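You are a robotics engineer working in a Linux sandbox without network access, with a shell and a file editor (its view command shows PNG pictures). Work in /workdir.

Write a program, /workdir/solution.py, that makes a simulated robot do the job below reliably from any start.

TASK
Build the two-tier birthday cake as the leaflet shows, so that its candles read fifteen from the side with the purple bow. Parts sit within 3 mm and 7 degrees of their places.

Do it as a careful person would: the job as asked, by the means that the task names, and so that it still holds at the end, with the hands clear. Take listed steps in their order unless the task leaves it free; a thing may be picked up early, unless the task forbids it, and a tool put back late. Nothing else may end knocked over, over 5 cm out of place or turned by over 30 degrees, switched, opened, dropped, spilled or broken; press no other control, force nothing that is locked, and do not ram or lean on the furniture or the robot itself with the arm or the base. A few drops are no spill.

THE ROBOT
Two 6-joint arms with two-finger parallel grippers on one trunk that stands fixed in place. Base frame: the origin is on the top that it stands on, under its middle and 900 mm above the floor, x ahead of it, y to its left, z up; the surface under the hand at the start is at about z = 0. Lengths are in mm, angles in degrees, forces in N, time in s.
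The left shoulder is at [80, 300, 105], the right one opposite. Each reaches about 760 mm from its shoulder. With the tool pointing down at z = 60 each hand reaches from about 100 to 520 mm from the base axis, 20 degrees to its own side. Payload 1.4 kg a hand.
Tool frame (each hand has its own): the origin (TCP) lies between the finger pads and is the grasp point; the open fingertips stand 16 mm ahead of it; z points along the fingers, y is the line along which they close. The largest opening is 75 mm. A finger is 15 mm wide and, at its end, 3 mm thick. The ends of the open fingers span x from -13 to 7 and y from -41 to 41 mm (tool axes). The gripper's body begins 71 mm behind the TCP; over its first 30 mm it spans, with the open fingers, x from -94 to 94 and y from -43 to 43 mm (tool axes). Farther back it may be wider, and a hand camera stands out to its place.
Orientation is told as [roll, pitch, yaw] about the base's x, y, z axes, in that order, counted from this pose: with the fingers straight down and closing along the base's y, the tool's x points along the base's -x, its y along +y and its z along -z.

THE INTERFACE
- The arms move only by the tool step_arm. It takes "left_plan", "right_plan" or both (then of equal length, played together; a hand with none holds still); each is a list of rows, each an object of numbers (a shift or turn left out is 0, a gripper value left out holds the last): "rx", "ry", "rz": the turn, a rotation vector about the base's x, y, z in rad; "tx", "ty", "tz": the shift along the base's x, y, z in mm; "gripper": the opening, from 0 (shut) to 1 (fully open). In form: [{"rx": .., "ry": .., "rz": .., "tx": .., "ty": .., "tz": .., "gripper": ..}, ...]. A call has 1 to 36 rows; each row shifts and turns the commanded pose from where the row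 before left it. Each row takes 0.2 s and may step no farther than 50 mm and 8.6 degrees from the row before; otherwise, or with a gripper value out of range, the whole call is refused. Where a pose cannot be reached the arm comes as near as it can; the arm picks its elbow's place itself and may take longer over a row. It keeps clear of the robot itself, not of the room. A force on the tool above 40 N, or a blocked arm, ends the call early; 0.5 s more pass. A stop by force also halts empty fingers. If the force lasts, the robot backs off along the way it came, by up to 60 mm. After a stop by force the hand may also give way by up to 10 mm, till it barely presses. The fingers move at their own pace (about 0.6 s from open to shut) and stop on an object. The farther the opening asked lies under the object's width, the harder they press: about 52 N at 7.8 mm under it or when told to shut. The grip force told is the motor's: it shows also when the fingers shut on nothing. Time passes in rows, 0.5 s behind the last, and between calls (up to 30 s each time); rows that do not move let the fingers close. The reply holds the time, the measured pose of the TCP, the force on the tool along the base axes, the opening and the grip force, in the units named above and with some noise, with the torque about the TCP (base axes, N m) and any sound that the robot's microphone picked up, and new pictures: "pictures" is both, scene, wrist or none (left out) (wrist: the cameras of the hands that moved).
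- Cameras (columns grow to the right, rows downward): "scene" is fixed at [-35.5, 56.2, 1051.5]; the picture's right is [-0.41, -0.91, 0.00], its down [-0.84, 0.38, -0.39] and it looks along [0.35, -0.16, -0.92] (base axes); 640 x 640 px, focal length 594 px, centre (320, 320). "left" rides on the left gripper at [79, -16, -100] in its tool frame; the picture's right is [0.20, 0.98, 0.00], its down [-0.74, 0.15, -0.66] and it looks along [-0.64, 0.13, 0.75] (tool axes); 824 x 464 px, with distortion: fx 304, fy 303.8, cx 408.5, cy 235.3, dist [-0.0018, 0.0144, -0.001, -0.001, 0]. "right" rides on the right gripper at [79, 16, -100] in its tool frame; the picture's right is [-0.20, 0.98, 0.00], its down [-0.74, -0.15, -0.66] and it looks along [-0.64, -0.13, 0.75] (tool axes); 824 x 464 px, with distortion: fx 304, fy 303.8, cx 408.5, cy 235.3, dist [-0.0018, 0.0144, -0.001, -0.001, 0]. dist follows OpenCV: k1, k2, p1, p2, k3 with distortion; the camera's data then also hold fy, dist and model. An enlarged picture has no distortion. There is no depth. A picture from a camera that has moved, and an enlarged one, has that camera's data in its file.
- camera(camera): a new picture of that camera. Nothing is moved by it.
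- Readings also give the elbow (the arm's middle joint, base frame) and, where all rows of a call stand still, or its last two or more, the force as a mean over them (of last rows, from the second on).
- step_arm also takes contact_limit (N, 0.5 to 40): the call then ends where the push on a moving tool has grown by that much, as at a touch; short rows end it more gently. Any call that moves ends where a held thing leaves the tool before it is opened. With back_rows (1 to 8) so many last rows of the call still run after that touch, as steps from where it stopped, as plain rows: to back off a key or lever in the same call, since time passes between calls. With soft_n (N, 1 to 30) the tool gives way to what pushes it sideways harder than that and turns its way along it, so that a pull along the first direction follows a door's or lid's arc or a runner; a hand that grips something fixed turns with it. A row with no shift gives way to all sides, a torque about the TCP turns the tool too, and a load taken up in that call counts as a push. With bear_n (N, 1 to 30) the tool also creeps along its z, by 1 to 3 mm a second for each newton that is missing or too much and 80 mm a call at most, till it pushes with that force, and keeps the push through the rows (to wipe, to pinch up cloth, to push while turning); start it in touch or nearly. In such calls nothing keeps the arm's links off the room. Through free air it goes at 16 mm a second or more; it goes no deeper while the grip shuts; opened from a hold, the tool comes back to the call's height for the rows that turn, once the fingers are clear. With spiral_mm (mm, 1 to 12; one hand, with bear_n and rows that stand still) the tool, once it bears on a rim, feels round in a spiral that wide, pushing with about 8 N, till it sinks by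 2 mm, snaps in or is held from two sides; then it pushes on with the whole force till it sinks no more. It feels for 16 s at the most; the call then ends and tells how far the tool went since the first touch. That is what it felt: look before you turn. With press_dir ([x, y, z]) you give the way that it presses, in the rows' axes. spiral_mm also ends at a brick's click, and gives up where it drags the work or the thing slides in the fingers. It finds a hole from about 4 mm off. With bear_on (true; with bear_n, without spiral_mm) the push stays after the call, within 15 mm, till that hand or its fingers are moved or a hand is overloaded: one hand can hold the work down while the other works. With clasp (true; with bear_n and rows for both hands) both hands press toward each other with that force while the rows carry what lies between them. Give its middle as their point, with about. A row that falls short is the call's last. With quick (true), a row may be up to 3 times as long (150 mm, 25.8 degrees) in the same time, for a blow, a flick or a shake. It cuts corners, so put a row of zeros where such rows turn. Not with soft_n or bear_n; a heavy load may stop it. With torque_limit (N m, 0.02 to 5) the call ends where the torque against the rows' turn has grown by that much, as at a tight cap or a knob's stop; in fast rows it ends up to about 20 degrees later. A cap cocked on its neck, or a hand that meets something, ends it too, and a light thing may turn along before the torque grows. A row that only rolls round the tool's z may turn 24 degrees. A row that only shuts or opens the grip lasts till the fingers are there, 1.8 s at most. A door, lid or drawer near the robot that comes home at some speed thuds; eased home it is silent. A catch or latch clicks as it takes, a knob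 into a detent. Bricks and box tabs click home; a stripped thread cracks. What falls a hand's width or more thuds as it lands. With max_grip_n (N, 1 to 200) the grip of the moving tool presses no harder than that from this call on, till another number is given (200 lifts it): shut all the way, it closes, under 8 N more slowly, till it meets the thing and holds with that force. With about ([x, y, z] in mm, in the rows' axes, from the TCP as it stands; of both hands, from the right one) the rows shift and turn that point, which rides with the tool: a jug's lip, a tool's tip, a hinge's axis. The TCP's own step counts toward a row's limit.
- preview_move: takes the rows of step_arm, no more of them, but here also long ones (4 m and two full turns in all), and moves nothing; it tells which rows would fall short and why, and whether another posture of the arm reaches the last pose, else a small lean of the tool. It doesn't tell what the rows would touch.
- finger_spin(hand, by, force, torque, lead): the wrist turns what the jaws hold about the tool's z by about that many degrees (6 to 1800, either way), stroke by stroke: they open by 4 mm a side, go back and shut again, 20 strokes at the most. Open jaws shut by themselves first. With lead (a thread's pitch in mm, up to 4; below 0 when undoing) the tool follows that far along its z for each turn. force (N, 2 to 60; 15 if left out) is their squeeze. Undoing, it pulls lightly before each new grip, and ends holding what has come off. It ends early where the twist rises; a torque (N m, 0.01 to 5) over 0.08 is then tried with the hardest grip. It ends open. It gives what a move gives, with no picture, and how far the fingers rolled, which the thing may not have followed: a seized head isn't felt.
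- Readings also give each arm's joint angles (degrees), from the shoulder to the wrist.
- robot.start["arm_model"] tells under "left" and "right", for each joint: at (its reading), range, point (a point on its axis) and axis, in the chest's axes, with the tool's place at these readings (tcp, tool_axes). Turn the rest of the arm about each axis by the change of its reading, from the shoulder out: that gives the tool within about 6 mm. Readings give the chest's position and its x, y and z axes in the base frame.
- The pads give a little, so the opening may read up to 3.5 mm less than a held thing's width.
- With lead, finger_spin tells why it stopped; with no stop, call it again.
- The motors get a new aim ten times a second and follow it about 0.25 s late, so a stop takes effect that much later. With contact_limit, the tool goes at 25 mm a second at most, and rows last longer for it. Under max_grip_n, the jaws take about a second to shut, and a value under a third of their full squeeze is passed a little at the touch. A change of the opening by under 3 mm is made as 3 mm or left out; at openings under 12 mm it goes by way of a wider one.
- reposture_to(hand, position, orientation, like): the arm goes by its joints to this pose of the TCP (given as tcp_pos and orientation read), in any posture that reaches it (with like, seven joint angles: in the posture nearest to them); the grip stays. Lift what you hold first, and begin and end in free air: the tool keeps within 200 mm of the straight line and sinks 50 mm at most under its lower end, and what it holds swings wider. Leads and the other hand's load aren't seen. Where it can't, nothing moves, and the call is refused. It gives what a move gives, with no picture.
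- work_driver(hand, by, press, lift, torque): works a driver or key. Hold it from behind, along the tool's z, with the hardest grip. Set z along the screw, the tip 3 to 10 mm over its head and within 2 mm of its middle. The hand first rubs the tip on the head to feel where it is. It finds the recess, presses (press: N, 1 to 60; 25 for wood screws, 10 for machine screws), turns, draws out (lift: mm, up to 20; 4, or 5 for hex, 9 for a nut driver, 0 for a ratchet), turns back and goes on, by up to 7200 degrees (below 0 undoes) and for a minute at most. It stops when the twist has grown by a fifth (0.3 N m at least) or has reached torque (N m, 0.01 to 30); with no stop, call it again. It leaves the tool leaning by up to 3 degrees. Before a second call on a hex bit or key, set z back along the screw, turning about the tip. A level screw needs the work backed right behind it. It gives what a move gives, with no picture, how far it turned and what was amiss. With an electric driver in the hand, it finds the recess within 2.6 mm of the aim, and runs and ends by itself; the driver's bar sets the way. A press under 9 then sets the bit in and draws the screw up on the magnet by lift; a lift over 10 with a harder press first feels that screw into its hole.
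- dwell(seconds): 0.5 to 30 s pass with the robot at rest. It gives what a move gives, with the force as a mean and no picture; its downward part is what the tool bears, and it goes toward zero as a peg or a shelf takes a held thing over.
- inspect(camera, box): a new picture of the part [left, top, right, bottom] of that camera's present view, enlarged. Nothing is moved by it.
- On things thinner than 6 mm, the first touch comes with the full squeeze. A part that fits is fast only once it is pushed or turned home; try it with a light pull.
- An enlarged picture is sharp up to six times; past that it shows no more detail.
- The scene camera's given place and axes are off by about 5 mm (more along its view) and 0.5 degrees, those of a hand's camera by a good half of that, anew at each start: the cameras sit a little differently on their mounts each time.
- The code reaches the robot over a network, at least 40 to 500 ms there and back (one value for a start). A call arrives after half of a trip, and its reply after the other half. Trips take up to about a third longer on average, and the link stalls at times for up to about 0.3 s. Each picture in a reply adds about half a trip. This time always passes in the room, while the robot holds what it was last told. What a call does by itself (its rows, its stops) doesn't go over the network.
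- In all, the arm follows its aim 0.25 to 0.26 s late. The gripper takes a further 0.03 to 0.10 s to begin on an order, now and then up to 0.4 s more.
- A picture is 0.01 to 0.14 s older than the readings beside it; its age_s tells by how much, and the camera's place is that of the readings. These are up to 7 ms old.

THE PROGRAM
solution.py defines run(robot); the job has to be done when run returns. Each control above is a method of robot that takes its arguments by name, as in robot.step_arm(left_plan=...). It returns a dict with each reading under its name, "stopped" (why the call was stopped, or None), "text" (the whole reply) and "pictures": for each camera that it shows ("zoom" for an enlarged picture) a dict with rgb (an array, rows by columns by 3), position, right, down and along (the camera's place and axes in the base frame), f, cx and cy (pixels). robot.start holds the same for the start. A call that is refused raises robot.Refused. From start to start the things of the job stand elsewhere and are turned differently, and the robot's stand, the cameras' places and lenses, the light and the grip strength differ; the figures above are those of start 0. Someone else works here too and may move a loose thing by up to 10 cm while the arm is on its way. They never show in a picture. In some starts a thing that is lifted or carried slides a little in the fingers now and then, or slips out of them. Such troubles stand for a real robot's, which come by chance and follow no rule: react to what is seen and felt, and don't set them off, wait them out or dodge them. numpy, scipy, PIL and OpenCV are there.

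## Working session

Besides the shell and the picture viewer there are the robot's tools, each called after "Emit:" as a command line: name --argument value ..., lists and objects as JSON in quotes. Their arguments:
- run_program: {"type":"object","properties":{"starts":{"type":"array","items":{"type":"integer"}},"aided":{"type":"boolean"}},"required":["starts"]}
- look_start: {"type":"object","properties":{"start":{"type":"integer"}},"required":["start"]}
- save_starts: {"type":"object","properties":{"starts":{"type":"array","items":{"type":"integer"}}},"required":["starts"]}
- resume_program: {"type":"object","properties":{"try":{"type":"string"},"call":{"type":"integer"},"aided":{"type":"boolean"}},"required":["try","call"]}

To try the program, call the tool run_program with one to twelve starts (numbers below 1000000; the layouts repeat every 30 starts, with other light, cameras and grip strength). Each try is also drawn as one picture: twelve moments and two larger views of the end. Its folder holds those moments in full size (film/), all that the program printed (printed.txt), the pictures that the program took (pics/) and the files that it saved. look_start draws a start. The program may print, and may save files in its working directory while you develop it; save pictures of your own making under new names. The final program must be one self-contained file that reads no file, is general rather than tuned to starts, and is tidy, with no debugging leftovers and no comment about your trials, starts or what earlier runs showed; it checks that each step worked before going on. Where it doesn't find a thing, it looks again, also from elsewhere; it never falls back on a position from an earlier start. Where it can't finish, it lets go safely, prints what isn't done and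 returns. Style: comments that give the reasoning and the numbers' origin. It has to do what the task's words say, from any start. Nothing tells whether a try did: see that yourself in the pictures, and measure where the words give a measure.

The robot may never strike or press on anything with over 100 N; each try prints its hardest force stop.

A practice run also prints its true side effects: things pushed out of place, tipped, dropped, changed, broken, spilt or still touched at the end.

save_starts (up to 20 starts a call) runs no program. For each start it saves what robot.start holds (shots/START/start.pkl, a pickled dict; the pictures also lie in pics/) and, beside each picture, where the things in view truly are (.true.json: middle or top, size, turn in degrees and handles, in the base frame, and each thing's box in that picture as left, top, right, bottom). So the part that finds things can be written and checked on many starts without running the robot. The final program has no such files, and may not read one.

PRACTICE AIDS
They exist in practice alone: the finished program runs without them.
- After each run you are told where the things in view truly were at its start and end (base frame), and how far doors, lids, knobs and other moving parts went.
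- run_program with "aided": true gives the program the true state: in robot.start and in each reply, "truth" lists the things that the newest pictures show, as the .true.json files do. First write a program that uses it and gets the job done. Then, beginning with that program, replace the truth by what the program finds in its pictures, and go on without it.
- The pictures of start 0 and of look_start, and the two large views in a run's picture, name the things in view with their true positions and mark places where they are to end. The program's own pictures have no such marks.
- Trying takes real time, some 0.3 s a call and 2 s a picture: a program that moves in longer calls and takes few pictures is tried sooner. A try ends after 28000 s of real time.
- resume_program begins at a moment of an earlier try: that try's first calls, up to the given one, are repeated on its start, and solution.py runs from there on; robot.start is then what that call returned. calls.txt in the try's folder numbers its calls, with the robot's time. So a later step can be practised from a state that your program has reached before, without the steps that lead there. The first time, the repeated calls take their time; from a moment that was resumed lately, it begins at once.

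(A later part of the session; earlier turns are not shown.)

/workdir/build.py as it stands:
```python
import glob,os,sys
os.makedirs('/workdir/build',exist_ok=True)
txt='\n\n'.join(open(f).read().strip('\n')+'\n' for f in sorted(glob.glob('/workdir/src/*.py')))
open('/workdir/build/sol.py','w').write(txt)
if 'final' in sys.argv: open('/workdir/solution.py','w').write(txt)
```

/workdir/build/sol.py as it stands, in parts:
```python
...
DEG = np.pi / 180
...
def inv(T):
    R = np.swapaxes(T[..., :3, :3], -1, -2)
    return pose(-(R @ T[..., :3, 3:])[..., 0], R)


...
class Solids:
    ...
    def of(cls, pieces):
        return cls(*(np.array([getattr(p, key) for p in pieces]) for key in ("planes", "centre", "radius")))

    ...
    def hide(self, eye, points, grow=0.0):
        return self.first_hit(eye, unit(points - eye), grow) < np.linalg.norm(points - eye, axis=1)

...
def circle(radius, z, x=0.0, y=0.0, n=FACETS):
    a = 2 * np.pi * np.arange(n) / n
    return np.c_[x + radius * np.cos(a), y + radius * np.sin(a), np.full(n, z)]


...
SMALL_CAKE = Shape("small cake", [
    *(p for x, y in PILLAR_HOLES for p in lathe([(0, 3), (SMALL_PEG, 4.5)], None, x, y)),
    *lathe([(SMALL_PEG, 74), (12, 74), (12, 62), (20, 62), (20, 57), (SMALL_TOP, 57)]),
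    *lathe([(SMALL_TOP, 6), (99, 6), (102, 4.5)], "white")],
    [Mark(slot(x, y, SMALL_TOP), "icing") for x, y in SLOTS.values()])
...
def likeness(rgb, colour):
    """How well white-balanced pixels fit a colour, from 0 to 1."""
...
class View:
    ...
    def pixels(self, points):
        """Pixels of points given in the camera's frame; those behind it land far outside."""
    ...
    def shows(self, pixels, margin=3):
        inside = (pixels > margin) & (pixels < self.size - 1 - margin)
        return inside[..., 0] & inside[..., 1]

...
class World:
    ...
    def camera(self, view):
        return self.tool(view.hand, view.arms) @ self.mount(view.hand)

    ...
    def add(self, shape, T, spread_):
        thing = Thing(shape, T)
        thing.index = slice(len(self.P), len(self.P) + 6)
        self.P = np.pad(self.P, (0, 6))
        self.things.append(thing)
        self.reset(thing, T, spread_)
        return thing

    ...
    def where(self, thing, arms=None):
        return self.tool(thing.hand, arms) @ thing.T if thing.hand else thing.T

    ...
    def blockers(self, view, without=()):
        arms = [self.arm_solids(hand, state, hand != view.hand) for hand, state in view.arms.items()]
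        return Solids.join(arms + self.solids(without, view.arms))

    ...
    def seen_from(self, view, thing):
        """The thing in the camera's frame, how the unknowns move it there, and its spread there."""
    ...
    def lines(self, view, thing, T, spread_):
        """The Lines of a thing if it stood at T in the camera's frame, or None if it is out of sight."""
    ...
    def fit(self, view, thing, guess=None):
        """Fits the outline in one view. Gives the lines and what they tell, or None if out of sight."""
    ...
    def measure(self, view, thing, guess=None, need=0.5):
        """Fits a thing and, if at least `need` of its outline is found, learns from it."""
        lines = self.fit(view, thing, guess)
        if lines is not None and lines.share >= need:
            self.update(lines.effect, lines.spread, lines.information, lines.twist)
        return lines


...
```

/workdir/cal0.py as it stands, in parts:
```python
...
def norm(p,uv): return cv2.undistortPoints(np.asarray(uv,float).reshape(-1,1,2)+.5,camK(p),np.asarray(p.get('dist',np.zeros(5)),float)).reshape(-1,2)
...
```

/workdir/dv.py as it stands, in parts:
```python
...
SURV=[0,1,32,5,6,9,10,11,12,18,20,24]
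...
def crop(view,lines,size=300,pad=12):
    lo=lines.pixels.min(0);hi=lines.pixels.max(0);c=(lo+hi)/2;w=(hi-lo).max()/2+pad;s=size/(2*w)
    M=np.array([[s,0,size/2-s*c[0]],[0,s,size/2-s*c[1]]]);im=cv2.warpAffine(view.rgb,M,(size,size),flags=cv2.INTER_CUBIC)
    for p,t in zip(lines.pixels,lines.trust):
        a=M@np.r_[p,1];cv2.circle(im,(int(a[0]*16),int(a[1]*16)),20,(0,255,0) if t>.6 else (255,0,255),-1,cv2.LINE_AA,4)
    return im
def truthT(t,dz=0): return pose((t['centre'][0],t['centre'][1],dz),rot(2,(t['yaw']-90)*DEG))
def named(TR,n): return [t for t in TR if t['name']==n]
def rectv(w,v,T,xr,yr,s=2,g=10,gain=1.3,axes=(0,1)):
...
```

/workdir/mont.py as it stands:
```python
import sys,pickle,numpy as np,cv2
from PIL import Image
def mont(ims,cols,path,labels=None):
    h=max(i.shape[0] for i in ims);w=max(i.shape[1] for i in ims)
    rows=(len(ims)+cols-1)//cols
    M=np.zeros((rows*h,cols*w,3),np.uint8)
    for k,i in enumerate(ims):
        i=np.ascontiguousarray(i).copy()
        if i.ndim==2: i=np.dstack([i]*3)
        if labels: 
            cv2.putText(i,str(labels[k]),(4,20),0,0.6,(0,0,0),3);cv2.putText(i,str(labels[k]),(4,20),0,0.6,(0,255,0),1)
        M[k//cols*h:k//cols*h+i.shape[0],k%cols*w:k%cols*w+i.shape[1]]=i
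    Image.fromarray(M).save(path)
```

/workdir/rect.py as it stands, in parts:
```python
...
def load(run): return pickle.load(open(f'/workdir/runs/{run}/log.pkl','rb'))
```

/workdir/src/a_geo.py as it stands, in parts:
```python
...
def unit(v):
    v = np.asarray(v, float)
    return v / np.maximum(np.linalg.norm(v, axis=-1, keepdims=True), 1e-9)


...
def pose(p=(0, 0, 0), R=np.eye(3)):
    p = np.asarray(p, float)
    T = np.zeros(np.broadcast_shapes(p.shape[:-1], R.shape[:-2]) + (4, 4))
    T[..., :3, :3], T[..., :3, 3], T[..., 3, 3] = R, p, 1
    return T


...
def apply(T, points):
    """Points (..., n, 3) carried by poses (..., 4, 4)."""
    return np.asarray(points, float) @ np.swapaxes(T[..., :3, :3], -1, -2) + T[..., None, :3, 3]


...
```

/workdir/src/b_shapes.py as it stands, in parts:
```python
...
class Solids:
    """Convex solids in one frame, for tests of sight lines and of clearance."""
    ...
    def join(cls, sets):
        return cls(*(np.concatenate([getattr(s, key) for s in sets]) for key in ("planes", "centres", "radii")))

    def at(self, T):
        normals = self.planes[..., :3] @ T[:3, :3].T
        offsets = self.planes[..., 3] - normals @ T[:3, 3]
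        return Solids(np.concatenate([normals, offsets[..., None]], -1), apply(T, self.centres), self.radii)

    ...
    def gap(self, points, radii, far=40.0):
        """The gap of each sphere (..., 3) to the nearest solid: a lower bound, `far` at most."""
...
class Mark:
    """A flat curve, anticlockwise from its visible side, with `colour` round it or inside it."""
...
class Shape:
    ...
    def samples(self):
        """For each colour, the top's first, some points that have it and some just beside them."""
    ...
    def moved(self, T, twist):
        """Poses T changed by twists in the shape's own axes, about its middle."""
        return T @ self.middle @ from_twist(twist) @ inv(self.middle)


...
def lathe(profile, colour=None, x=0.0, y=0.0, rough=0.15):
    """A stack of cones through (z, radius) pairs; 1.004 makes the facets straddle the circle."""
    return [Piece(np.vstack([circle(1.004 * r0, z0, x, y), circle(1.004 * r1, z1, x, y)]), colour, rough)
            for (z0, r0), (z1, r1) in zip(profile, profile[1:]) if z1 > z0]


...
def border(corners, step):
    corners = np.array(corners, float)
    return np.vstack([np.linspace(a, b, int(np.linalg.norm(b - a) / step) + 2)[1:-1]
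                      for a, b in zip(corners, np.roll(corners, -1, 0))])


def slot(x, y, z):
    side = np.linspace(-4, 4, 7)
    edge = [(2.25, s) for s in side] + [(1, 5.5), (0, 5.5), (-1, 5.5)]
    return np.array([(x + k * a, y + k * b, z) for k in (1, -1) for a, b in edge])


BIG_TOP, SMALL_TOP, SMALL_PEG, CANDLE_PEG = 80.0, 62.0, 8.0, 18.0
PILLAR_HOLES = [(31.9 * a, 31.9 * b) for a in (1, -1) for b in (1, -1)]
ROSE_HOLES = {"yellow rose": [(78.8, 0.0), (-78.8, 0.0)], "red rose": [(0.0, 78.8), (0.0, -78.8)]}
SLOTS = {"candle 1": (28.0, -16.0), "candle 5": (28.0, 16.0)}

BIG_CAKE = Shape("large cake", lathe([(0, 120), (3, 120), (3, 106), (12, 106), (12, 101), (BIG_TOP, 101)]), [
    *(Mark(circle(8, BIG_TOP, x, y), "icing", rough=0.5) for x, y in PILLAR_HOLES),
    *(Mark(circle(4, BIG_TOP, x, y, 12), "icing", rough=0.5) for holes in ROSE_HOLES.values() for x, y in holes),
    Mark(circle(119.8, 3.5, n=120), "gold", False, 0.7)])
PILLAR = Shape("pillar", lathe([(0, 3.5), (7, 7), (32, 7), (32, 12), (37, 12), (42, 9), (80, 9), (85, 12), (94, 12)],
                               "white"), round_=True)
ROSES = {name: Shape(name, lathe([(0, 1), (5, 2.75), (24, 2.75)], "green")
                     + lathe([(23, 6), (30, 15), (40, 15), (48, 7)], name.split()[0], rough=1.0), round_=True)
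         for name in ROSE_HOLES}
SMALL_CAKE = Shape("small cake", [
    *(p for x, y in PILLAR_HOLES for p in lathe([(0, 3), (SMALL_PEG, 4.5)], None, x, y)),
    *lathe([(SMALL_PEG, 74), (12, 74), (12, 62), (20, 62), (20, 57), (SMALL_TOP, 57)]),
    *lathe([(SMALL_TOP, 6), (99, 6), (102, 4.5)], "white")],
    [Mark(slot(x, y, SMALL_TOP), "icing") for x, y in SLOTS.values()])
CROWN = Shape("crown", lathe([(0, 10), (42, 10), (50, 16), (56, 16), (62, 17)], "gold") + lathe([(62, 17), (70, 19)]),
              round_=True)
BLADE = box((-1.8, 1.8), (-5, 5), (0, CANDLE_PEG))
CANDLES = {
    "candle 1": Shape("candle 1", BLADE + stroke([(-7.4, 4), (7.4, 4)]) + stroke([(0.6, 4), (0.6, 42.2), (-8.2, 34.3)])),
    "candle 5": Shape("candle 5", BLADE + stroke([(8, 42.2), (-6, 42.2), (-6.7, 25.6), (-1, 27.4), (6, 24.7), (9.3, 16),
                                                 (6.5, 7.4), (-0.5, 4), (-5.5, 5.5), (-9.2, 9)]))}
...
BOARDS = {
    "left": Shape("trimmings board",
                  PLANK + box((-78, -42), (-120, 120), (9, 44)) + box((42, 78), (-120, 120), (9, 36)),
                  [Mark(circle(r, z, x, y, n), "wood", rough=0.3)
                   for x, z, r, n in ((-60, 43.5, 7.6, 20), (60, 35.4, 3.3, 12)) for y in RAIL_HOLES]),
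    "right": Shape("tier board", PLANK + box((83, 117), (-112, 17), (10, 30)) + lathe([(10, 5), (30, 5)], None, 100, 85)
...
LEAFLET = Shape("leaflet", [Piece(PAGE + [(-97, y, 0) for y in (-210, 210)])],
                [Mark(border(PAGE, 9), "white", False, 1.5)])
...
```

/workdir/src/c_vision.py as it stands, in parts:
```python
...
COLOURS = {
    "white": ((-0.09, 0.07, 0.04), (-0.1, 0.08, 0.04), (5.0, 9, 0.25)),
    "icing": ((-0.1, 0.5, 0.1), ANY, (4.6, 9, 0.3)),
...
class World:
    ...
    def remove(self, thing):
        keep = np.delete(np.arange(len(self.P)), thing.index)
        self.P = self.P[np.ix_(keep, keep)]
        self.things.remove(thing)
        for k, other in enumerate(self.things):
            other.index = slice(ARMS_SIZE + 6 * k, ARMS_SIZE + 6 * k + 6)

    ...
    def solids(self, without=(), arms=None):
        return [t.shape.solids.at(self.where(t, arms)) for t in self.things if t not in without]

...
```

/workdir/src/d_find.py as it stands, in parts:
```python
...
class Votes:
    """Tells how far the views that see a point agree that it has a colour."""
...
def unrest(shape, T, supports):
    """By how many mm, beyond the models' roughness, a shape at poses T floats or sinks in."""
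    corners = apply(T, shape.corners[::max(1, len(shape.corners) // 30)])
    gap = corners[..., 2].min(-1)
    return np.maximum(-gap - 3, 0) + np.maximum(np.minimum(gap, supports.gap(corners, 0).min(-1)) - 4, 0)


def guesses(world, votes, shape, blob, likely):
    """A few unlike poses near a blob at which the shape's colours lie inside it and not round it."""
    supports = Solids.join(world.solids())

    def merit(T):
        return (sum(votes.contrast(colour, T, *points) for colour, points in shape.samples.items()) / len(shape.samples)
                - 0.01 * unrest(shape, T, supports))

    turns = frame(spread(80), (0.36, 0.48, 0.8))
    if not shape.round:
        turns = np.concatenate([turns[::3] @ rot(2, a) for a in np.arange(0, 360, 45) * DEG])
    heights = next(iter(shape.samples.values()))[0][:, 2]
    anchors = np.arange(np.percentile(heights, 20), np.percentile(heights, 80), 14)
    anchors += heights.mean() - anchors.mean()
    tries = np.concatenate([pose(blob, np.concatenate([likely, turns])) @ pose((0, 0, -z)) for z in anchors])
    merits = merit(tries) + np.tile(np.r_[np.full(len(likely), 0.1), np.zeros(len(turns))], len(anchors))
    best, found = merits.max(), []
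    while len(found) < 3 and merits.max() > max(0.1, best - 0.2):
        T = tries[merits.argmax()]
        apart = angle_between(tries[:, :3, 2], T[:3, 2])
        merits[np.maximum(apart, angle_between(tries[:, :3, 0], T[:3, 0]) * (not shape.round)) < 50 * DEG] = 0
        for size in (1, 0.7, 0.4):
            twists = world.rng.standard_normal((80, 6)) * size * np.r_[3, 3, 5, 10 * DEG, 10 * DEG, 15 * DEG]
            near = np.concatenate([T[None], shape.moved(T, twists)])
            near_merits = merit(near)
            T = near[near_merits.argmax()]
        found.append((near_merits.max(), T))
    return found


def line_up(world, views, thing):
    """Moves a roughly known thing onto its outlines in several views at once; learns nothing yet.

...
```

View /workdir/tmp/a.png

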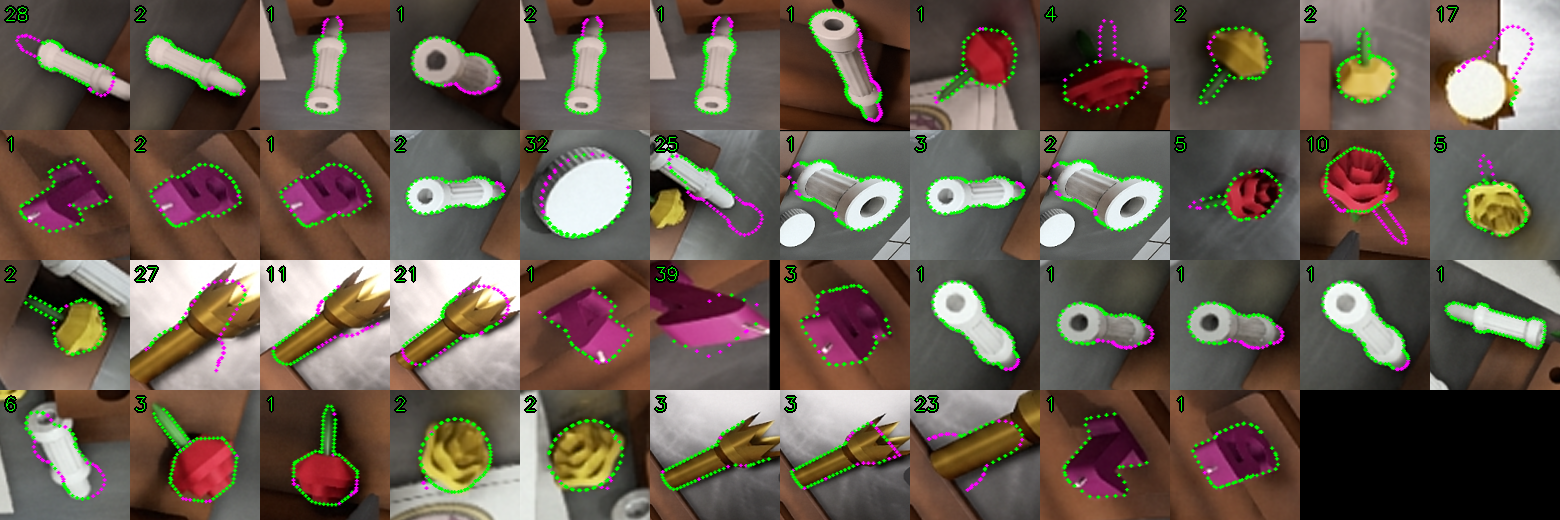

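```bash
cd /workdir && cat > exp/t10.py <<'E'
import sys;sys.path.insert(0,'/workdir')
from dv import *
ims=[]
for s in (0,5):
    w,V,TR=pickle.load(open(f'tmp/w{s}.pkl','rb'))
    T=w.G@truthT(named(TR,'small pink cake')[0],22);th=w.add(SMALL_CAKE,T,(1,1))
    R=[]
    for v in V:
        C=w.camera(v);P=apply(T,np.vstack([circle(74,10),[[0,0,100]]]));u=v.pixels(apply(inv(C),P))
        if v.shows(u).mean()>.9 and w.blockers(v,[th]).hide(C[:3,3],P).mean()<.1: R.append((np.linalg.norm(C[:3,3]-T[:3,3]),v,u))
    R.sort(key=lambda r:r[0])
    for d,v,u in R[:2]:
        class L: pass
        L.pixels=u;L.trust=np.ones(len(u));ims.append(crop(v,L,400,25))
    ims.append(rectv(w,R[0][1],T@pose((0,0,62)),(-66,66),(-66,66),3))
mont(ims,3,'tmp/a.png')
E
rm -f tmp/a.png; python3 exp/t10.py; ls runs/010_start10/pics runs/005_start3/pics runs/006_start7/pics | tr '\n' ' '
```

```text
runs/005_start3/pics: 000_left.json 000_left.png 000_right.json 000_right.png 000_scene.json 000_scene.png 006_scene.json 006_scene.png 007_zoom.json 007_zoom.png 008_zoom.json 008_zoom.png 009_zoom.json 009_zoom.png 010_zoom.json 010_zoom.png 011_zoom.json 011_zoom.png 012_zoom.json 012_zoom.png 013_zoom.json 013_zoom.png 014_zoom.json 014_zoom.png 018_zoom.json 018_zoom.png 019_zoom.json 019_zoom.png 021_zoom.json 021_zoom.png 022_zoom.json 022_zoom.png 025_zoom.json 025_zoom.png 028_zoom.json 028_zoom.png 029_scene.json 029_scene.png  runs/006_start7/pics: 000_left.json 000_left.png 000_right.json 000_right.png 000_scene.json 000_scene.png 006_zoom.json 006_zoom.png 009_zoom.json 009_zoom.png 011_zoom.json 011_zoom.png 014_zoom.json 014_zoom.png 015_scene.json 015_scene.png 020_right.json 020_right.png 022_zoom.json 022_zoom.png 026_right.json 026_right.png 027_zoom.json 027_zoom.png 031_right.json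 031_right.png 033_zoom.json 033_zoom.png  runs/010_start10/pics: 000_left.json 000_left.png 000_right.json 000_right.png 000_scene.json 000_scene.png 007_scene.json 007_scene.png 008_zoom.json 008_zoom.png 009_zoom.json 009_zoom.png 010_zoom.json 010_zoom.png 011_zoom.json 011_zoom.png 012_zoom.json 012_zoom.png 013_zoom.json 013_zoom.png 014_zoom.json 014_zoom.png 015_zoom.json 015_zoom.png 024_right.json 024_right.png 024_scene.json 024_scene.png 025_left.json 025_left.png 
```

View /workdir/tmp/a.png

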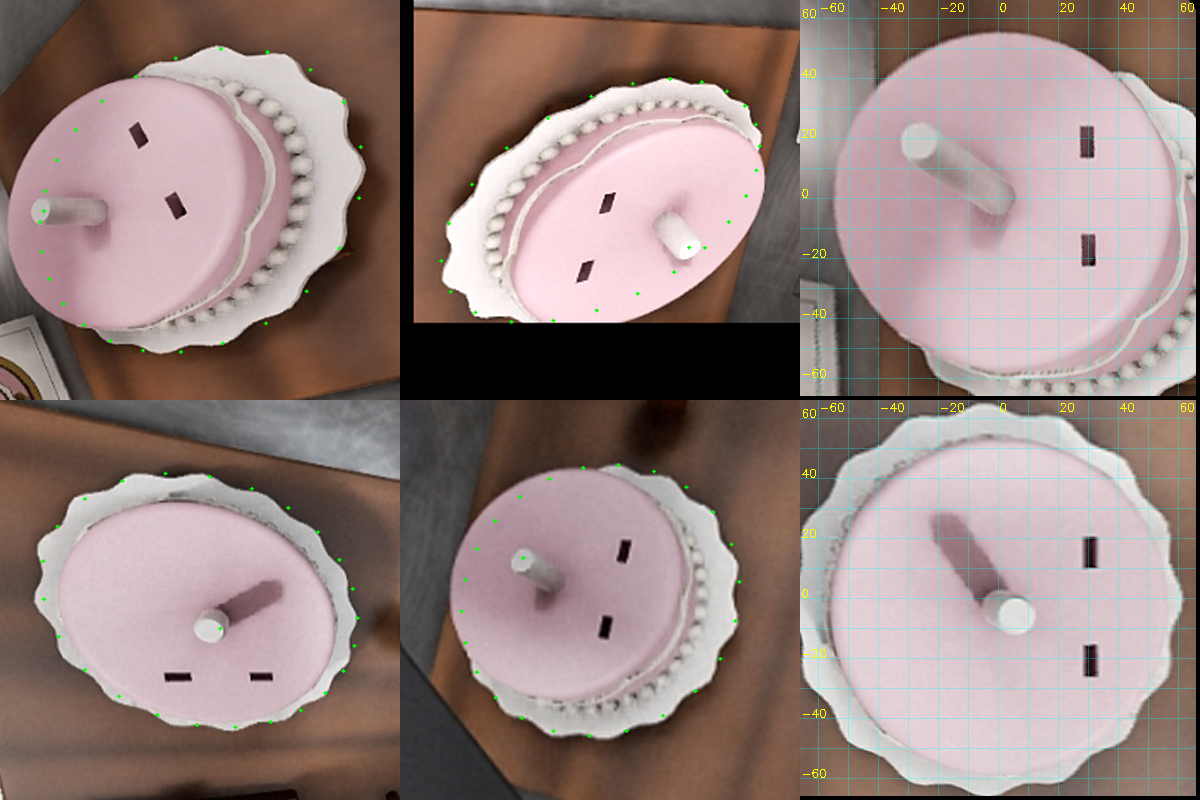

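```bash
cd /workdir && python3 - <<'E'
import sys;sys.path.insert(0,'/workdir')
from dv import *
ims=[]
for s in (5,):
    w,V,TR=pickle.load(open(f'tmp/w{s}.pkl','rb'))
    T=w.G@truthT(named(TR,'small pink cake')[0],22);th=w.add(SMALL_CAKE,T,(1,1))
    R=[]
    for v in V:
        C=w.camera(v);P=apply(T,np.vstack([circle(74,10),[[0,0,100]]]));u=v.pixels(apply(inv(C),P))
        if v.shows(u).mean()>.9 and w.blockers(v,[th]).hide(C[:3,3],P).mean()<.1: R.append((np.linalg.norm(C[:3,3]-T[:3,3]),v,u))
    R.sort(key=lambda r:r[0])
    ims.append(rectv(w,R[0][1],T@pose((0,0,12)),(-80,80),(-80,80),3))
for f in ['006_start7/pics/006_zoom.png','006_start7/pics/009_zoom.png','006_start7/pics/022_zoom.png','006_start7/pics/027_zoom.png','006_start7/pics/033_zoom.png']:
    im=np.array(Image.open('runs/'+f).convert('RGB'));k=480/max(im.shape);ims.append(cv2.resize(im,None,fx=k,fy=k,interpolation=cv2.INTER_AREA))
mont(ims,3,'tmp/b.png')
E
```

```text
(no output)
```

View /workdir/tmp/b.png

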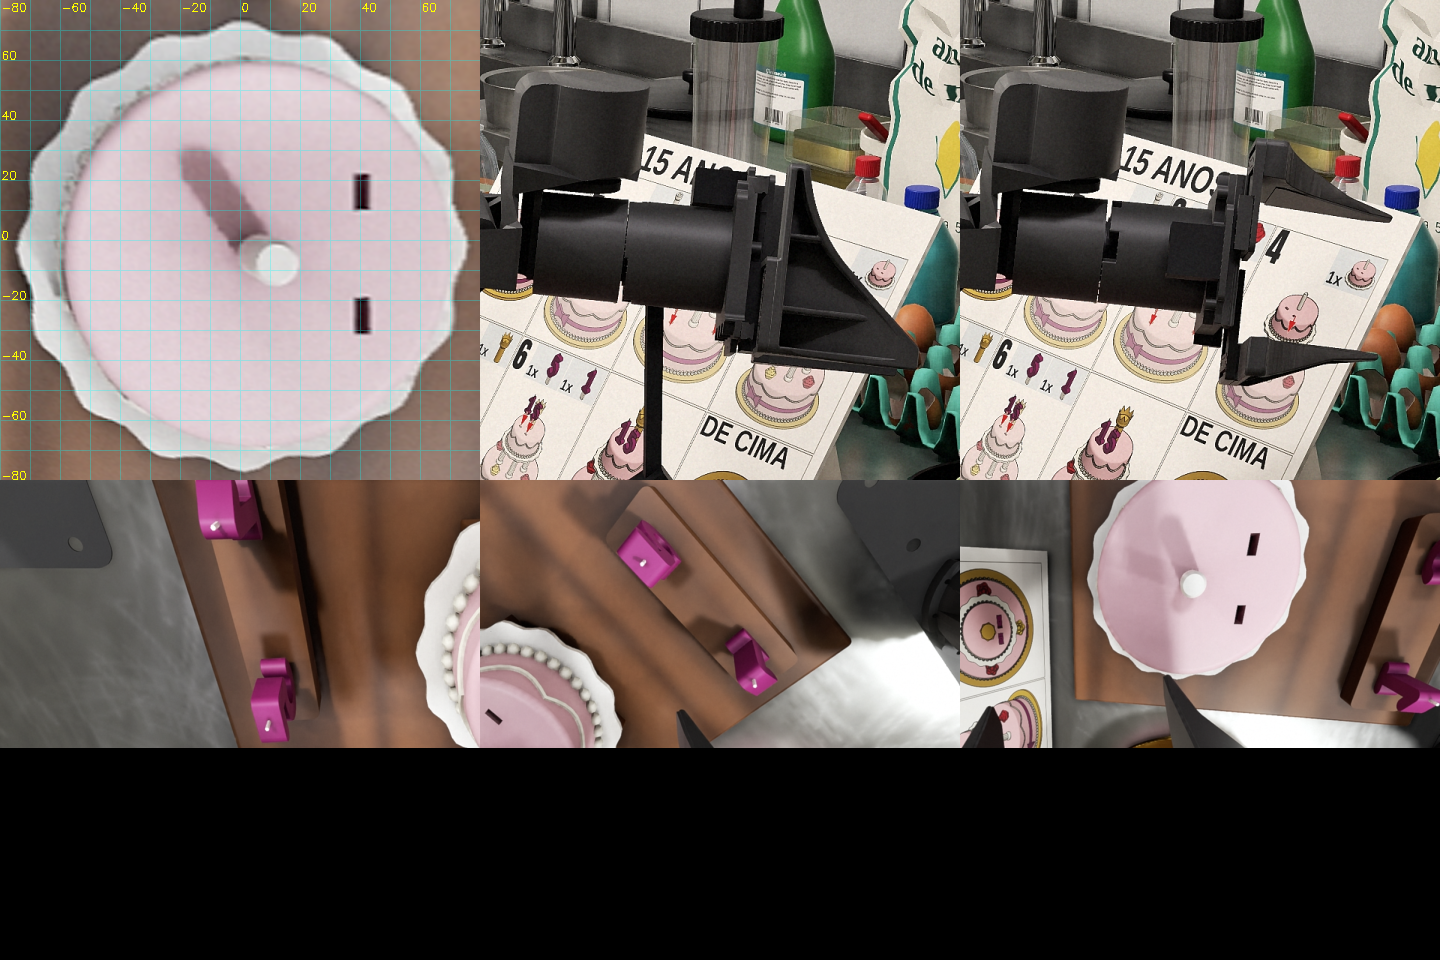

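```bash
cd /workdir && python3 - <<'E'
s=open('src/b_shapes.py').read()
old=s[s.index("def slot(x, y, z):"):s.index("BIG_TOP, SMALL_TOP")]
s=s.replace(old,'''def scallops(radius, depth, count, z):
    ring = circle(1, 0, n=8 * count)
    return ring * (radius + depth * np.cos(count * np.arctan2(ring[:, 1:2], ring[:, :1]))) + (0, 0, z)


''')
s=s.replace('SLOTS = {"candle 1": (28.0, -16.0), "candle 5": (28.0, 16.0)}','SLOTS = {"candle 1": (30.0, -18.0), "candle 5": (30.0, 18.0)}')
old=s[s.index("SMALL_CAKE = Shape("):s.index("BLADE = ")]
s=s.replace(old,'''SMALL_CAKE = Shape("small cake", [
    *(p for x, y in PILLAR_HOLES for p in lathe([(0, 3), (SMALL_PEG, 4.5)], None, x, y)),
    *lathe([(SMALL_PEG, 71), (12, 71), (12, 59), (19, 59), (19, 55), (50, 55)]),
    *lathe([(SMALL_TOP, 6), (98, 6), (102, 4.5)], "white"),
    *lathe([(50, 55), (59, 55), (SMALL_TOP, 52.5)], "pink", rough=0.5)],
    [Mark(scallops(72.5, 1.5, 16, 12), "white", False, 0.4)]
    + [Mark(border([(x + 2.3 * a, y + 5.3 * b, SMALL_TOP) for a, b in ((1, 1), (-1, 1), (-1, -1), (1, -1))], 1.6), "icing")
       for x, y in SLOTS.values()])
CROWN = Shape("crown", lathe([(0, 10), (42, 10), (42, 14), (56, 16.5)], "gold") + lathe([(56, 16.5), (70, 19)]),
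              round_=True)
''')
open('src/b_shapes.py','w').write(s)
s=open('src/c_vision.py').read()
s=s.replace('"white": ((-0.09, 0.07, 0.04), (-0.1, 0.08, 0.04), (5.0, 9, 0.25)),','"white": ((-0.09, 0.1, 0.05), (-0.12, 0.08, 0.05), (4.8, 9, 0.35)),')
open('src/c_vision.py','w').write(s)
s=open('src/d_find.py').read()
s=s.replace('''    anchors = np.arange(np.percentile(heights, 20), np.percentile(heights, 80), 14)
    anchors += heights.mean() - anchors.mean()
''','''    anchors = np.arange(0, np.ptp(heights) - 10, 16)
    anchors += (heights.min() + heights.max()) / 2 - anchors.mean()
''')
s+='''

TABLE = (70, -660, 6), (740, 580, 100)      # the box in which loose things can lie within reach


def find_parts(world, views, wanted, low, high, likely):
    """Looks for these shapes in a box and adds those that it finds, one for each entry at most.

    likely: the turns that a part most likely has.
    """
    colours = {shape: next(iter(shape.samples)) for shape in wanted}
    blobs, added = Votes(world, views).blobs(list(set(colours.values())), low, high, 6, 20), []
    for colour in dict.fromkeys(colours.values()):
        shapes = [shape for shape in wanted if colours[shape] == colour]
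        votes, known, found = Votes(world, views), Solids.join(world.solids()), []
        for blob in blobs[colour][:6 + 3 * len(shapes)]:
            sure = [shape.solids.at(T) for _, share, shape, T in found if share > 0.75]
            if Solids.join([known] + sure).gap(blob[None], 0)[0] < 2 or len(sure) >= len(shapes):
                continue
            for shape in dict.fromkeys(shapes):
                for merit, T in guesses(world, votes, shape, blob, likely):
                    thing = world.add(shape, T, (3, 8))
                    share = line_up(world, views, thing)[0]
                    world.remove(thing)
                    found.append((share + merit / 2 - 0.02 * unrest(shape, thing.T, known), share, shape, thing.T))
        for score, _, shape, T in sorted(found, key=lambda f: -f[0]):
            core = apply(T, shape.samples[colour][0])
            if score > 0.6 and shape in shapes and (Solids.join(world.solids()).gap(core, 0) < 0).mean() < 0.2:
                shapes.remove(shape)
                added.append(world.add(shape, T, (2, 5)))
                added[-1].score = score
    return added
'''
open('src/d_find.py','w').write(s)
E
cat > exp/t8.py <<'E'
import sys;sys.path.insert(0,'/workdir')
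from dv import *
names={'pillar':'white cake pillar','red rose':'red rose pick','yellow rose':'yellow rose pick','crown':'gold crown topper','candle 1':'purple one candle','candle 5':'purple five candle','bottle cap':'water bottle cap','small cake':'small pink cake'}
ims=[];lab=[]
for s in map(int,sys.argv[1:]):
    w,V,TR=pickle.load(open(f'tmp/w{s}.pkl','rb'));t0=time.process_time()
    for t in w.things: t.shape=[x for x in (BIG_CAKE,LEAFLET,*BOARDS.values()) if x.name==t.shape.name][0]
    sm=w.add(SMALL_CAKE,w.G@truthT(named(TR,'small pink cake')[0],22),(2,2));print('small',round(line_up(w,V,sm)[0],2),end=' ')
    A=find_parts(w,V,[*CANDLES.values()]+[ROSES['red rose']]*2+[ROSES['yellow rose']]*2+[PILLAR]*4+[CROWN],*TABLE,w.things[2].T[None,:3,:3])
    o=[]
    for th in A:
        tt=named(TR,names[th.shape.name]);c=(inv(w.G)@th.T@th.shape.middle)[:3,3];d=[np.linalg.norm(t['centre']-c) for t in tt];t=tt[np.argmin(d)]
        th.err=min(d);o.append(f"{th.shape.name[:3]}:{th.score*100:.0f}/{min(d):.0f}/{np.arccos(th.T[2,2])/DEG-t['tilt']:.0f}")
    print(s,len(A),*o,'t',round(time.process_time()-t0))
    pickle.dump((w,V,TR),open(f'tmp/p{s}.pkl','wb'))
E
(python3 exp/t8.py 0 1 32 5 6 9 > tmp/o1 & sleep 1; python3 exp/t8.py 10 11 12 18 20 24 > tmp/o2; wait; cat tmp/o1 tmp/o2)
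```

```text
small 0.8 0 10 can:110/1/1 red:118/1/-0 red:111/2/-1 yel:103/2/9 yel:85/4/16 pil:113/1/-0 pil:109/1/1 pil:106/1/0 pil:104/1/0 cro:83/6/1 t 19
small 0.81 1 10 can:116/0/1 can:73/4/12 red:112/2/3 yel:90/10/46 yel:76/17/-102 pil:115/1/1 pil:112/2/-2 pil:109/4/1 pil:105/1/0 cro:96/3/2 t 17
small 0.68 32 11 can:120/0/1 can:119/1/2 red:91/2/14 red:64/3/-37 yel:117/3/-9 yel:112/2/-1 pil:111/1/1 pil:111/2/0 pil:111/1/1 pil:106/2/1 cro:85/2/0 t 13
small 0.79 5 9 can:114/2/2 can:112/1/1 red:115/2/-8 red:94/3/20 yel:117/2/-2 yel:115/1/4 pil:111/1/1 pil:107/1/-0 pil:99/1/1 t 13
small 0.76 6 11 can:111/2/2 can:108/5/10 red:113/1/4 red:99/5/16 yel:113/1/2 yel:102/3/14 pil:109/1/1 pil:104/1/1 pil:104/3/1 pil:100/1/0 cro:76/6/18 t 11
small 0.82 9 8 can:118/0/0 red:108/2/-2 red:108/2/0 yel:116/2/4 pil:110/2/0 pil:106/1/1 pil:106/1/0 cro:102/1/-1 t 10
small 0.79 10 10 can:110/2/1 can:95/1/23 red:116/4/-1 red:108/1/-1 yel:123/2/-6 pil:115/1/-1 pil:107/1/1 pil:104/1/2 pil:100/3/0 cro:72/895/12 t 16
small 0.79 11 10 can:110/1/1 can:104/8/8 red:95/6/36 red:82/2/0 yel:116/1/3 yel:62/23/28 pil:112/2/1 pil:110/1/0 pil:109/1/-0 pil:106/2/0 t 16
small 0.82 12 11 can:118/1/2 can:104/2/4 red:99/4/9 red:91/4/10 yel:112/2/2 yel:97/4/15 pil:112/0/-0 pil:110/1/1 pil:109/2/0 pil:109/2/1 cro:65/18/-50 t 14
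small 0.81 18 9 can:118/1/2 can:74/3/2 red:111/3/-3 yel:111/1/-0 pil:105/3/0 pil:104/1/0 pil:102/1/1 pil:94/3/-3 cro:77/4/1 t 15
small 0.74 20 10 can:111/2/1 red:107/3/-14 red:99/3/-12 yel:116/1/1 yel:113/3/10 pil:109/1/1 pil:105/2/0 pil:105/1/0 pil:97/4/0 cro:76/3/1 t 12
small 0.76 24 11 can:113/2/3 can:95/15/159 red:106/2/-9 red:86/2/-5 yel:108/2/2 yel:92/2/-15 pil:111/2/1 pil:109/2/2 pil:106/2/0 pil:97/10/1 cro:91/7/-18 t 14
```

```bash
cd /workdir && cat > exp/t11.py <<'E'
import sys;sys.path.insert(0,'/workdir')
from dv import *
COL={};prof={}
for s in SURV:
    w,V,TR=pickle.load(open(f'tmp/p{s}.pkl','rb'))
    for th in w.things[4:]:
        if getattr(th,'err',0)>3.5 or getattr(th,'score',1)<.8: continue
        for v in V:
            C=w.camera(v);bl=w.blockers(v,[th])
            for c,(ins,_) in th.shape.samples.items():
                P=apply(th.T,ins);u=v.pixels(apply(inv(C),P));ok=v.shows(u)&~bl.hide(C[:3,3],P,3)
                oth=[p for p in th.shape.pieces if p.colour!=c]
                if oth and c=='green': ok&=~Solids.of(oth).at(th.T).hide(C[:3,3],P,2)
                if c=='green' and np.linalg.norm(C[:3,3]-P[0])>330: continue
                if th.shape.name=='small cake' and c=='white': continue
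                COL.setdefault(c,[]).append(v.colours(u[None])[0][ok])
ims=[]
for c,a in COL.items():
    a=np.log(np.vstack(a)+6);F=np.c_[a[:,0]-a[:,1],a[:,2]-a[:,1],a[:,1]]
    print(c,len(a),'like',likeness(np.exp(a)-6,c).mean().round(2),*[np.percentile(F[:,k],[3,10,25,50,75,90,97]) for k in range(3)])
E
python3 exp/t11.py
```

```text
pink 1565 like 0.93 [-0.    0.07  0.09  0.1   0.12  0.15  0.19] [0.01 0.03 0.04 0.05 0.06 0.07 0.08] [5.02 5.15 5.24 5.31 5.38 5.43 5.51]
purple 1196 like 0.97 [0.55 0.69 0.83 1.11 1.34 1.48 1.62] [0.41 0.52 0.62 0.81 0.97 1.05 1.18] [2.48 2.71 3.09 3.69 4.32 4.55 4.71]
red 2156 like 0.94 [0.54 1.1  1.24 1.36 1.51 1.71 1.94] [-0.4   0.05  0.19  0.23  0.27  0.3   0.35] [2.4  2.94 3.47 3.81 4.03 4.22 4.41]
green 160 like 0.99 [-0.69 -0.67 -0.56 -0.5  -0.41 -0.34 -0.27] [-1.17 -1.06 -0.97 -0.66 -0.53 -0.41 -0.33] [4.12 4.26 4.46 4.87 5.22 5.34 5.42]
yellow 2236 like 0.94 [0.01 0.05 0.07 0.09 0.14 0.2  0.27] [-1.44 -1.14 -0.96 -0.82 -0.71 -0.62 -0.54] [4.06 4.62 4.99 5.25 5.38 5.46 5.53]
white 6657 like 0.87 [-0.01 -0.01  0.    0.01  0.02  0.05  0.08] [-0.06 -0.04 -0.02 -0.01  0.    0.01  0.02] [4.41 4.78 5.08 5.3  5.42 5.51 5.56]
gold 433 like 0.84 [-0.    0.09  0.19  0.27  0.35  0.49  0.7 ] [-1.6  -1.33 -1.11 -0.96 -0.79 -0.55 -0.11] [3.37 3.81 4.22 4.7  4.97 5.29 5.55]
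```

```bash
cd /workdir && cat > exp/t12.py <<'E'
import sys;sys.path.insert(0,'/workdir')
from dv import *
names={'pillar':'white cake pillar','red rose':'red rose pick','yellow rose':'yellow rose pick','crown':'gold crown topper','candle 1':'purple one candle','candle 5':'purple five candle'}
SH={x.name:x for x in (PILLAR,CROWN,*ROSES.values(),*CANDLES.values())}
ims=[];lab=[]
for s in map(int,sys.argv[1:]):
    w,V,TR=pickle.load(open(f'tmp/p{s}.pkl','rb'));parts=w.things[5:]
    for t in parts: w.remove(t)
    vo=Votes(w,V);B=vo.blobs(['white','red','yellow','gold','purple'],*TABLE,6,20)
    for n,tn in names.items():
        for t in named(TR,tn):
            c=apply(w.G,[t['centre']])[0]
            if any(p.shape.name==n and np.linalg.norm((p.T@p.shape.middle)[:3,3]-c)<7 and abs(np.arccos(p.T[2,2])/DEG-t['tilt'])<20 for p in parts): continue
            sh=SH[n];b=B[next(iter(sh.samples))];d=np.linalg.norm(b-c,axis=1);near=np.flatnonzero(d<45)
            print(s,n,t['centre'],t['tilt'],'blobs',[(int(k),int(d[k])) for k in near],'of',len(b))
            R=[]
            for v in V:
                C=w.camera(v);u=v.pixels(apply(inv(C),c[None]))
                if v.shows(u,10).all() and not w.blockers(v).hide(C[:3,3],c[None]+[0,0,5])[0]: R.append((np.linalg.norm(C[:3,3]-c),v,u))
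            R.sort(key=lambda r:r[0])
            for dd,v,u in R[:2]:
                class L: pass
                L.pixels=u;L.trust=[1];ims.append(crop(v,L,120,45*304/dd));lab.append(f'{s} n{len(R)}')
mont(ims,12,'tmp/a.png',lab)
E
rm -f tmp/a.png; python3 exp/t12.py 0 1 32 5 6 9 10 11 12 18 20 24
```

```text
0 candle 1 [191.0, -321.0, 44.0] 0 blobs [(1, 9)] of 5
1 red rose [520.0, 175.0, 14.0] 65 blobs [] of 7
1 yellow rose [438.0, 268.0, 32.0] 137 blobs [(3, 11)] of 13
1 yellow rose [364.0, 479.0, 36.0] 4 blobs [(0, 19)] of 13
32 red rose [157.0, 327.0, 22.0] 137 blobs [(0, 22)] of 3
5 pillar [521.0, 260.0, 57.0] 0 blobs [(6, 39)] of 494
5 crown [303.0, -581.0, 45.0] 0 blobs [(2, 22)] of 24
9 pillar [519.0, 498.0, 12.0] 90 blobs [(1, 41), (2, 36), (3, 18), (449, 36)] of 575
9 yellow rose [406.0, 393.0, 21.0] 65 blobs [(1, 13)] of 11
9 candle 5 [171.0, -310.0, 44.0] 0 blobs [(1, 8)] of 3
10 yellow rose [439.0, 315.0, 15.0] 90 blobs [(1, 10)] of 17
10 crown [163.0, -526.0, 45.0] 0 blobs [(4, 35), (12, 44)] of 29
10 candle 5 [190.0, -448.0, 44.0] 0 blobs [(0, 28)] of 3
11 red rose [308.0, 289.0, 34.0] 0 blobs [(0, 14)] of 2
11 yellow rose [498.0, 246.0, 21.0] 65 blobs [(1, 14)] of 14
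11 crown [149.0, -486.0, 45.0] 0 blobs [(1, 35), (8, 19)] of 23
11 candle 5 [187.0, -376.0, 44.0] 0 blobs [(0, 22)] of 3
12 crown [118.0, -464.0, 14.0] 83 blobs [(1, 22), (2, 23)] of 24
18 red rose [617.0, 202.0, 11.0] 65 blobs [(0, 6)] of 3
18 yellow rose [313.0, 265.0, 21.0] 65 blobs [(1, 12)] of 6
20 candle 1 [184.0, -353.0, 44.0] 0 blobs [(1, 16), (2, 2)] of 3
24 pillar [418.0, 62.0, 57.0] 0 blobs [(3, 39), (6, 10)] of 558
24 crown [337.0, -319.0, 20.0] 92 blobs [(1, 21), (2, 22)] of 26
24 candle 1 [171.0, -395.0, 44.0] 0 blobs [(1, 11)] of 3
```

View /workdir/tmp/a.png

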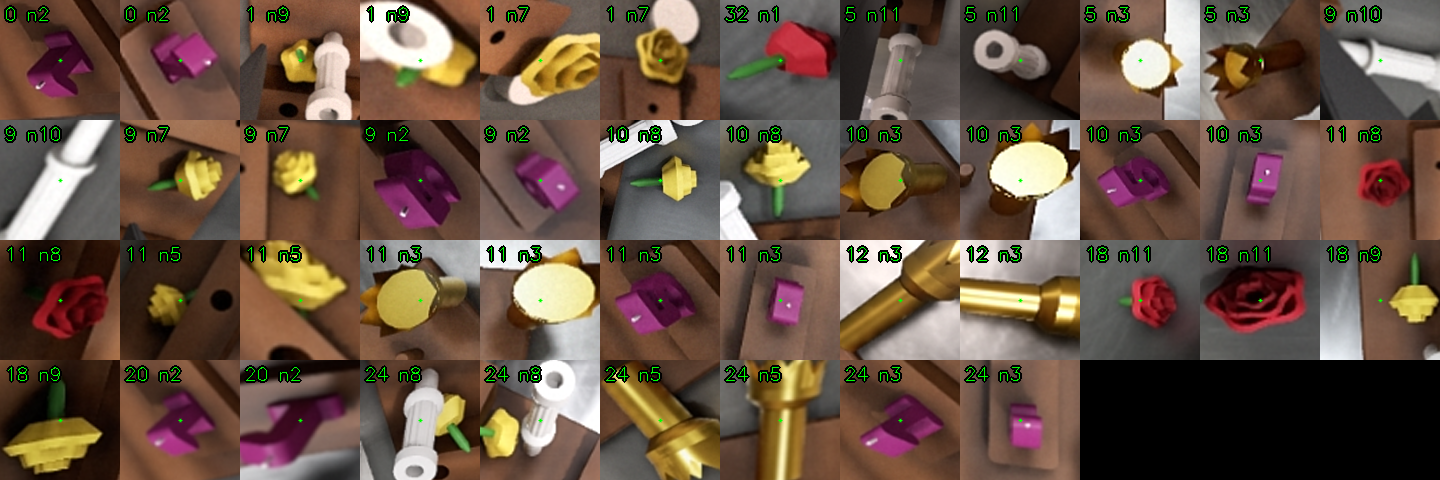

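```bash
cd /workdir && python3 - <<'E'
s=open('src/d_find.py').read()
old=s[s.index("        votes, known, found = Votes(world, views), Solids"):s.index("        for score, _, shape, T in sorted(found")]
new='''        votes, known, found, sure = Votes(world, views), Solids.join(world.solids()), [], []
        for blob in blobs[colour][:8 + 3 * len(shapes)]:
            if len(sure) == len(shapes) or Solids.join([known] + sure).gap(blob[None], 0)[0] < 2:
                continue
            here = []
            for shape in dict.fromkeys(shapes):
                for merit, T in guesses(world, votes, shape, blob, likely):
                    thing = world.add(shape, T, (3, 8))
                    share = line_up(world, views, thing)[0]
                    world.remove(thing)
                    here.append((share + merit / 2 - 0.02 * unrest(shape, thing.T, known), shape, thing.T))
            found += here
            sure += [shape.solids.at(T) for score, shape, T in sorted(here, key=lambda f: -f[0])[:1]
                     if score > 0.95 and is_free(Solids.join([known] + sure), shape, T)]
'''
s=s.replace(old,new)
old=s[s.index("        for score, _, shape, T in sorted(found"):s.index("                shapes.remove(shape)")]
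s=s.replace(old,'''        for score, shape, T in sorted(found, key=lambda f: -f[0]):
            if score > 0.6 and shape in shapes and is_free(Solids.join(world.solids()), shape, T):
''')
s=s.replace('''def find_parts(''','''def is_free(solids, shape, T):
    """Whether a shape's top part lies clear of the solids: its lower end may stick in a hole."""
    return (solids.gap(apply(T, next(iter(shape.samples.values()))[0]), 0) < 0).mean() < 0.35


def find_parts(''')
s=s.replace("        found.append((near_merits.max(), T))\n    return found\n","""        found.append((near_merits.max(), T))
    # A plain rod looks much the same from both ends.
    if found and shape.round and len(shape.samples) == 1:
        found.append((found[0][0] - 0.05, shape.moved(found[0][1], np.array([0, 0, 0, np.pi, 0, 0]))))
    return found
""")
open('src/d_find.py','w').write(s)
s=open('src/b_shapes.py').read()
s=s.replace("lathe([(23, 6), (30, 15), (40, 15), (48, 7)], name.split()[0], rough=1.0)","lathe([(23, 6), (34, 15), (36, 14), (47, 7)], name.split()[0], rough=1.0)")
s=s.replace('lathe([(0, 10), (42, 10), (42, 14), (56, 16.5)], "gold") + lathe([(56, 16.5), (70, 19)])','lathe([(0, 10), (38, 10), (45, 15), (58, 16)], "gold") + lathe([(58, 16), (70, 19)])')
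open('src/b_shapes.py','w').write(s)
E
(python3 exp/t8.py 0 1 32 5 6 9 > tmp/o1 & sleep 1; python3 exp/t8.py 10 11 12 18 20 24 > tmp/o2; wait; cat tmp/o1 tmp/o2)
cat > exp/t13.py <<'E'
import sys;sys.path.insert(0,'/workdir')
from dv import *
R={}
for s in SURV:
    w,V,TR=pickle.load(open(f'tmp/p{s}.pkl','rb'))
    for th in w.things[4:]:
        if getattr(th,'err',0)>4 or getattr(th,'score',1)<.8 or 'candle' in th.shape.name: continue
        for v in V: w.measure(v,th,need=.6)
        for v in V:
            T,_,sp=w.seen_from(v,th);l=w.fit(v,th)
            if l is None or l.share<.55: continue
            l=w.lines(v,th,l.T,np.eye(6)*1e-9)
            if l is None: continue
            sc=np.linalg.norm(l.J[:,:3],axis=1);p=l.score*np.exp(-.5*(l.where/(2*sc[:,None]))**2);k=p.argmax(1);r=np.arange(l.count)
            off=l.J[:,:3]/sc[:,None];rad=unit(l.points*[1,1,0])
            for i in np.flatnonzero((p[r,k]>.25)&(sc>1.0)):
                kind='r' if off[i]@rad[i]>.75 else 'up' if off[i,2]>.75 else 'dn' if off[i,2]<-.75 else None
                if kind: R.setdefault((th.shape.name.split()[-1],l.colours[i] if 'cake' in th.shape.name else '',kind,int(round(l.points[i,2]/3)*3)),[]).append(l.where[i,k[i]]/sc[i])
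last=None
for k in sorted(R):
    if len(R[k])<8: continue
    if k[:3]!=last: print('\n',*k[:3],end=': ');last=k[:3]
    print(f'{k[3]}:{np.median(R[k]):.1f}',end=' ')
E
python3 exp/t13.py
```

```text
small 0.8 0 11 can:110/1/1 can:109/1/1 red:117/1/-7 red:111/2/-5 yel:108/2/-2 yel:100/1/-5 pil:113/1/-1 pil:109/1/0 pil:107/2/0 pil:105/1/0 cro:86/5/1 t 18
small 0.81 1 10 can:116/0/1 can:73/4/12 red:116/2/-12 yel:94/7/40 yel:81/18/-87 pil:113/1/-0 pil:112/0/0 pil:112/1/0 pil:103/2/0 cro:102/2/3 t 16
small 0.68 32 10 can:120/0/1 can:119/1/2 red:84/16/5 yel:116/2/0 yel:116/2/-2 pil:114/2/1 pil:113/1/1 pil:111/1/1 pil:106/0/1 cro:88/1/1 t 15
small 0.79 5 11 can:114/2/2 can:112/1/1 red:119/1/3 red:84/5/33 yel:120/2/-1 yel:106/3/-24 pil:111/2/2 pil:109/1/-0 pil:98/1/0 pil:97/1/1 cro:62/10/163 t 18
small 0.76 6 11 can:111/2/2 can:108/5/10 red:115/0/-4 red:109/2/-1 yel:115/1/-5 yel:106/1/-4 pil:108/1/0 pil:105/1/0 pil:103/1/1 pil:99/0/1 cro:95/2/1 t 13
small 0.82 9 11 can:118/0/0 can:95/1/26 red:112/1/-1 red:112/2/0 yel:111/0/-4 yel:107/2/-11 pil:111/1/0 pil:108/6/0 pil:106/1/1 pil:105/1/0 cro:98/2/0 t 15
small 0.79 10 10 can:110/2/1 can:95/1/23 red:117/4/0 red:108/1/-1 yel:120/2/1 yel:118/1/-0 pil:115/1/-2 pil:107/2/-0 pil:102/2/1 pil:90/26/179 t 25
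small 0.79 11 11 can:110/1/1 can:104/8/8 red:98/2/20 red:88/1/2 yel:119/2/-2 yel:71/20/62 pil:111/2/1 pil:110/1/-0 pil:110/1/0 pil:105/1/0 cro:63/811/103 t 17
small 0.82 12 11 can:118/1/2 can:104/2/4 red:105/2/-3 red:93/4/-1 yel:114/2/-2 yel:86/16/63 pil:113/0/-1 pil:110/1/0 pil:108/3/1 pil:107/2/0 cro:88/2/-2 t 17
small 0.81 18 11 can:118/1/2 can:74/3/2 red:110/2/-5 red:94/2/-2 yel:110/1/-11 yel:91/2/-15 pil:105/1/-0 pil:104/1/0 pil:103/1/1 pil:92/4/-5 cro:85/2/1 t 24
small 0.74 20 11 can:111/2/1 can:103/2/2 red:104/2/-0 red:85/6/-45 yel:117/2/1 yel:117/1/-5 pil:106/0/0 pil:105/1/1 pil:103/2/0 pil:101/2/0 cro:86/6/1 t 15
small 0.76 24 11 can:113/2/3 can:95/15/159 red:107/3/-5 red:95/1/-1 yel:111/2/-4 yel:91/2/-8 pil:110/2/1 pil:108/1/1 pil:108/3/0 pil:105/2/1 cro:104/4/-1 t 13

 cake icing dn: 63:0.1 
 cake icing r: 63:0.0 
 cake icing up: 63:0.2 
 cake pink dn: 51:0.2 
 cake pink r: 51:1.0 54:0.6 57:0.7 60:0.7 63:0.2 
 cake pink up: 63:-0.2 
 cake white r: 12:0.1 63:-0.1 66:-0.2 69:-0.1 72:-0.1 75:-0.1 78:-0.1 81:-0.0 84:-0.1 87:-0.2 90:-0.1 93:-0.1 96:-0.2 99:-0.1 102:0.2 
 cake white up: 102:-0.1 
 crown  dn: 0:0.0 
 crown  r: 0:-0.4 3:-0.5 6:-0.3 9:-0.4 12:-0.3 15:-0.4 18:-0.5 21:-0.4 24:-0.5 27:-0.3 30:-0.3 33:-0.3 36:-0.2 39:-0.6 42:-1.0 45:-0.1 48:0.2 51:-0.1 54:-0.1 57:0.1 
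 crown  up: 57:0.4 
 pillar  dn: 33:-0.1 
 pillar  r: 0:-0.0 3:0.1 6:0.1 9:0.0 12:0.0 15:0.1 18:0.1 21:0.1 24:0.2 27:0.1 33:-0.0 36:0.1 39:-0.2 42:0.2 45:0.2 48:0.2 51:0.1 54:0.1 57:0.0 60:-0.0 63:-0.0 66:-0.1 69:-0.1 72:-0.1 75:-0.2 78:-0.2 81:-0.1 84:0.1 87:0.0 90:0.0 93:0.1 
 pillar  up: 93:0.1 
 rose  dn: 0:-0.1 24:-0.8 33:0.9 
 rose  r: 0:0.0 3:-0.2 6:-0.2 9:-0.2 12:-0.2 15:-0.2 18:-0.2 21:-0.2 24:0.6 27:1.5 30:1.3 33:0.6 36:0.7 39:0.0 42:0.4 45:-0.2 48:0.0 
 rose  up: 33:1.6 36:0.6 48:0.4 
```

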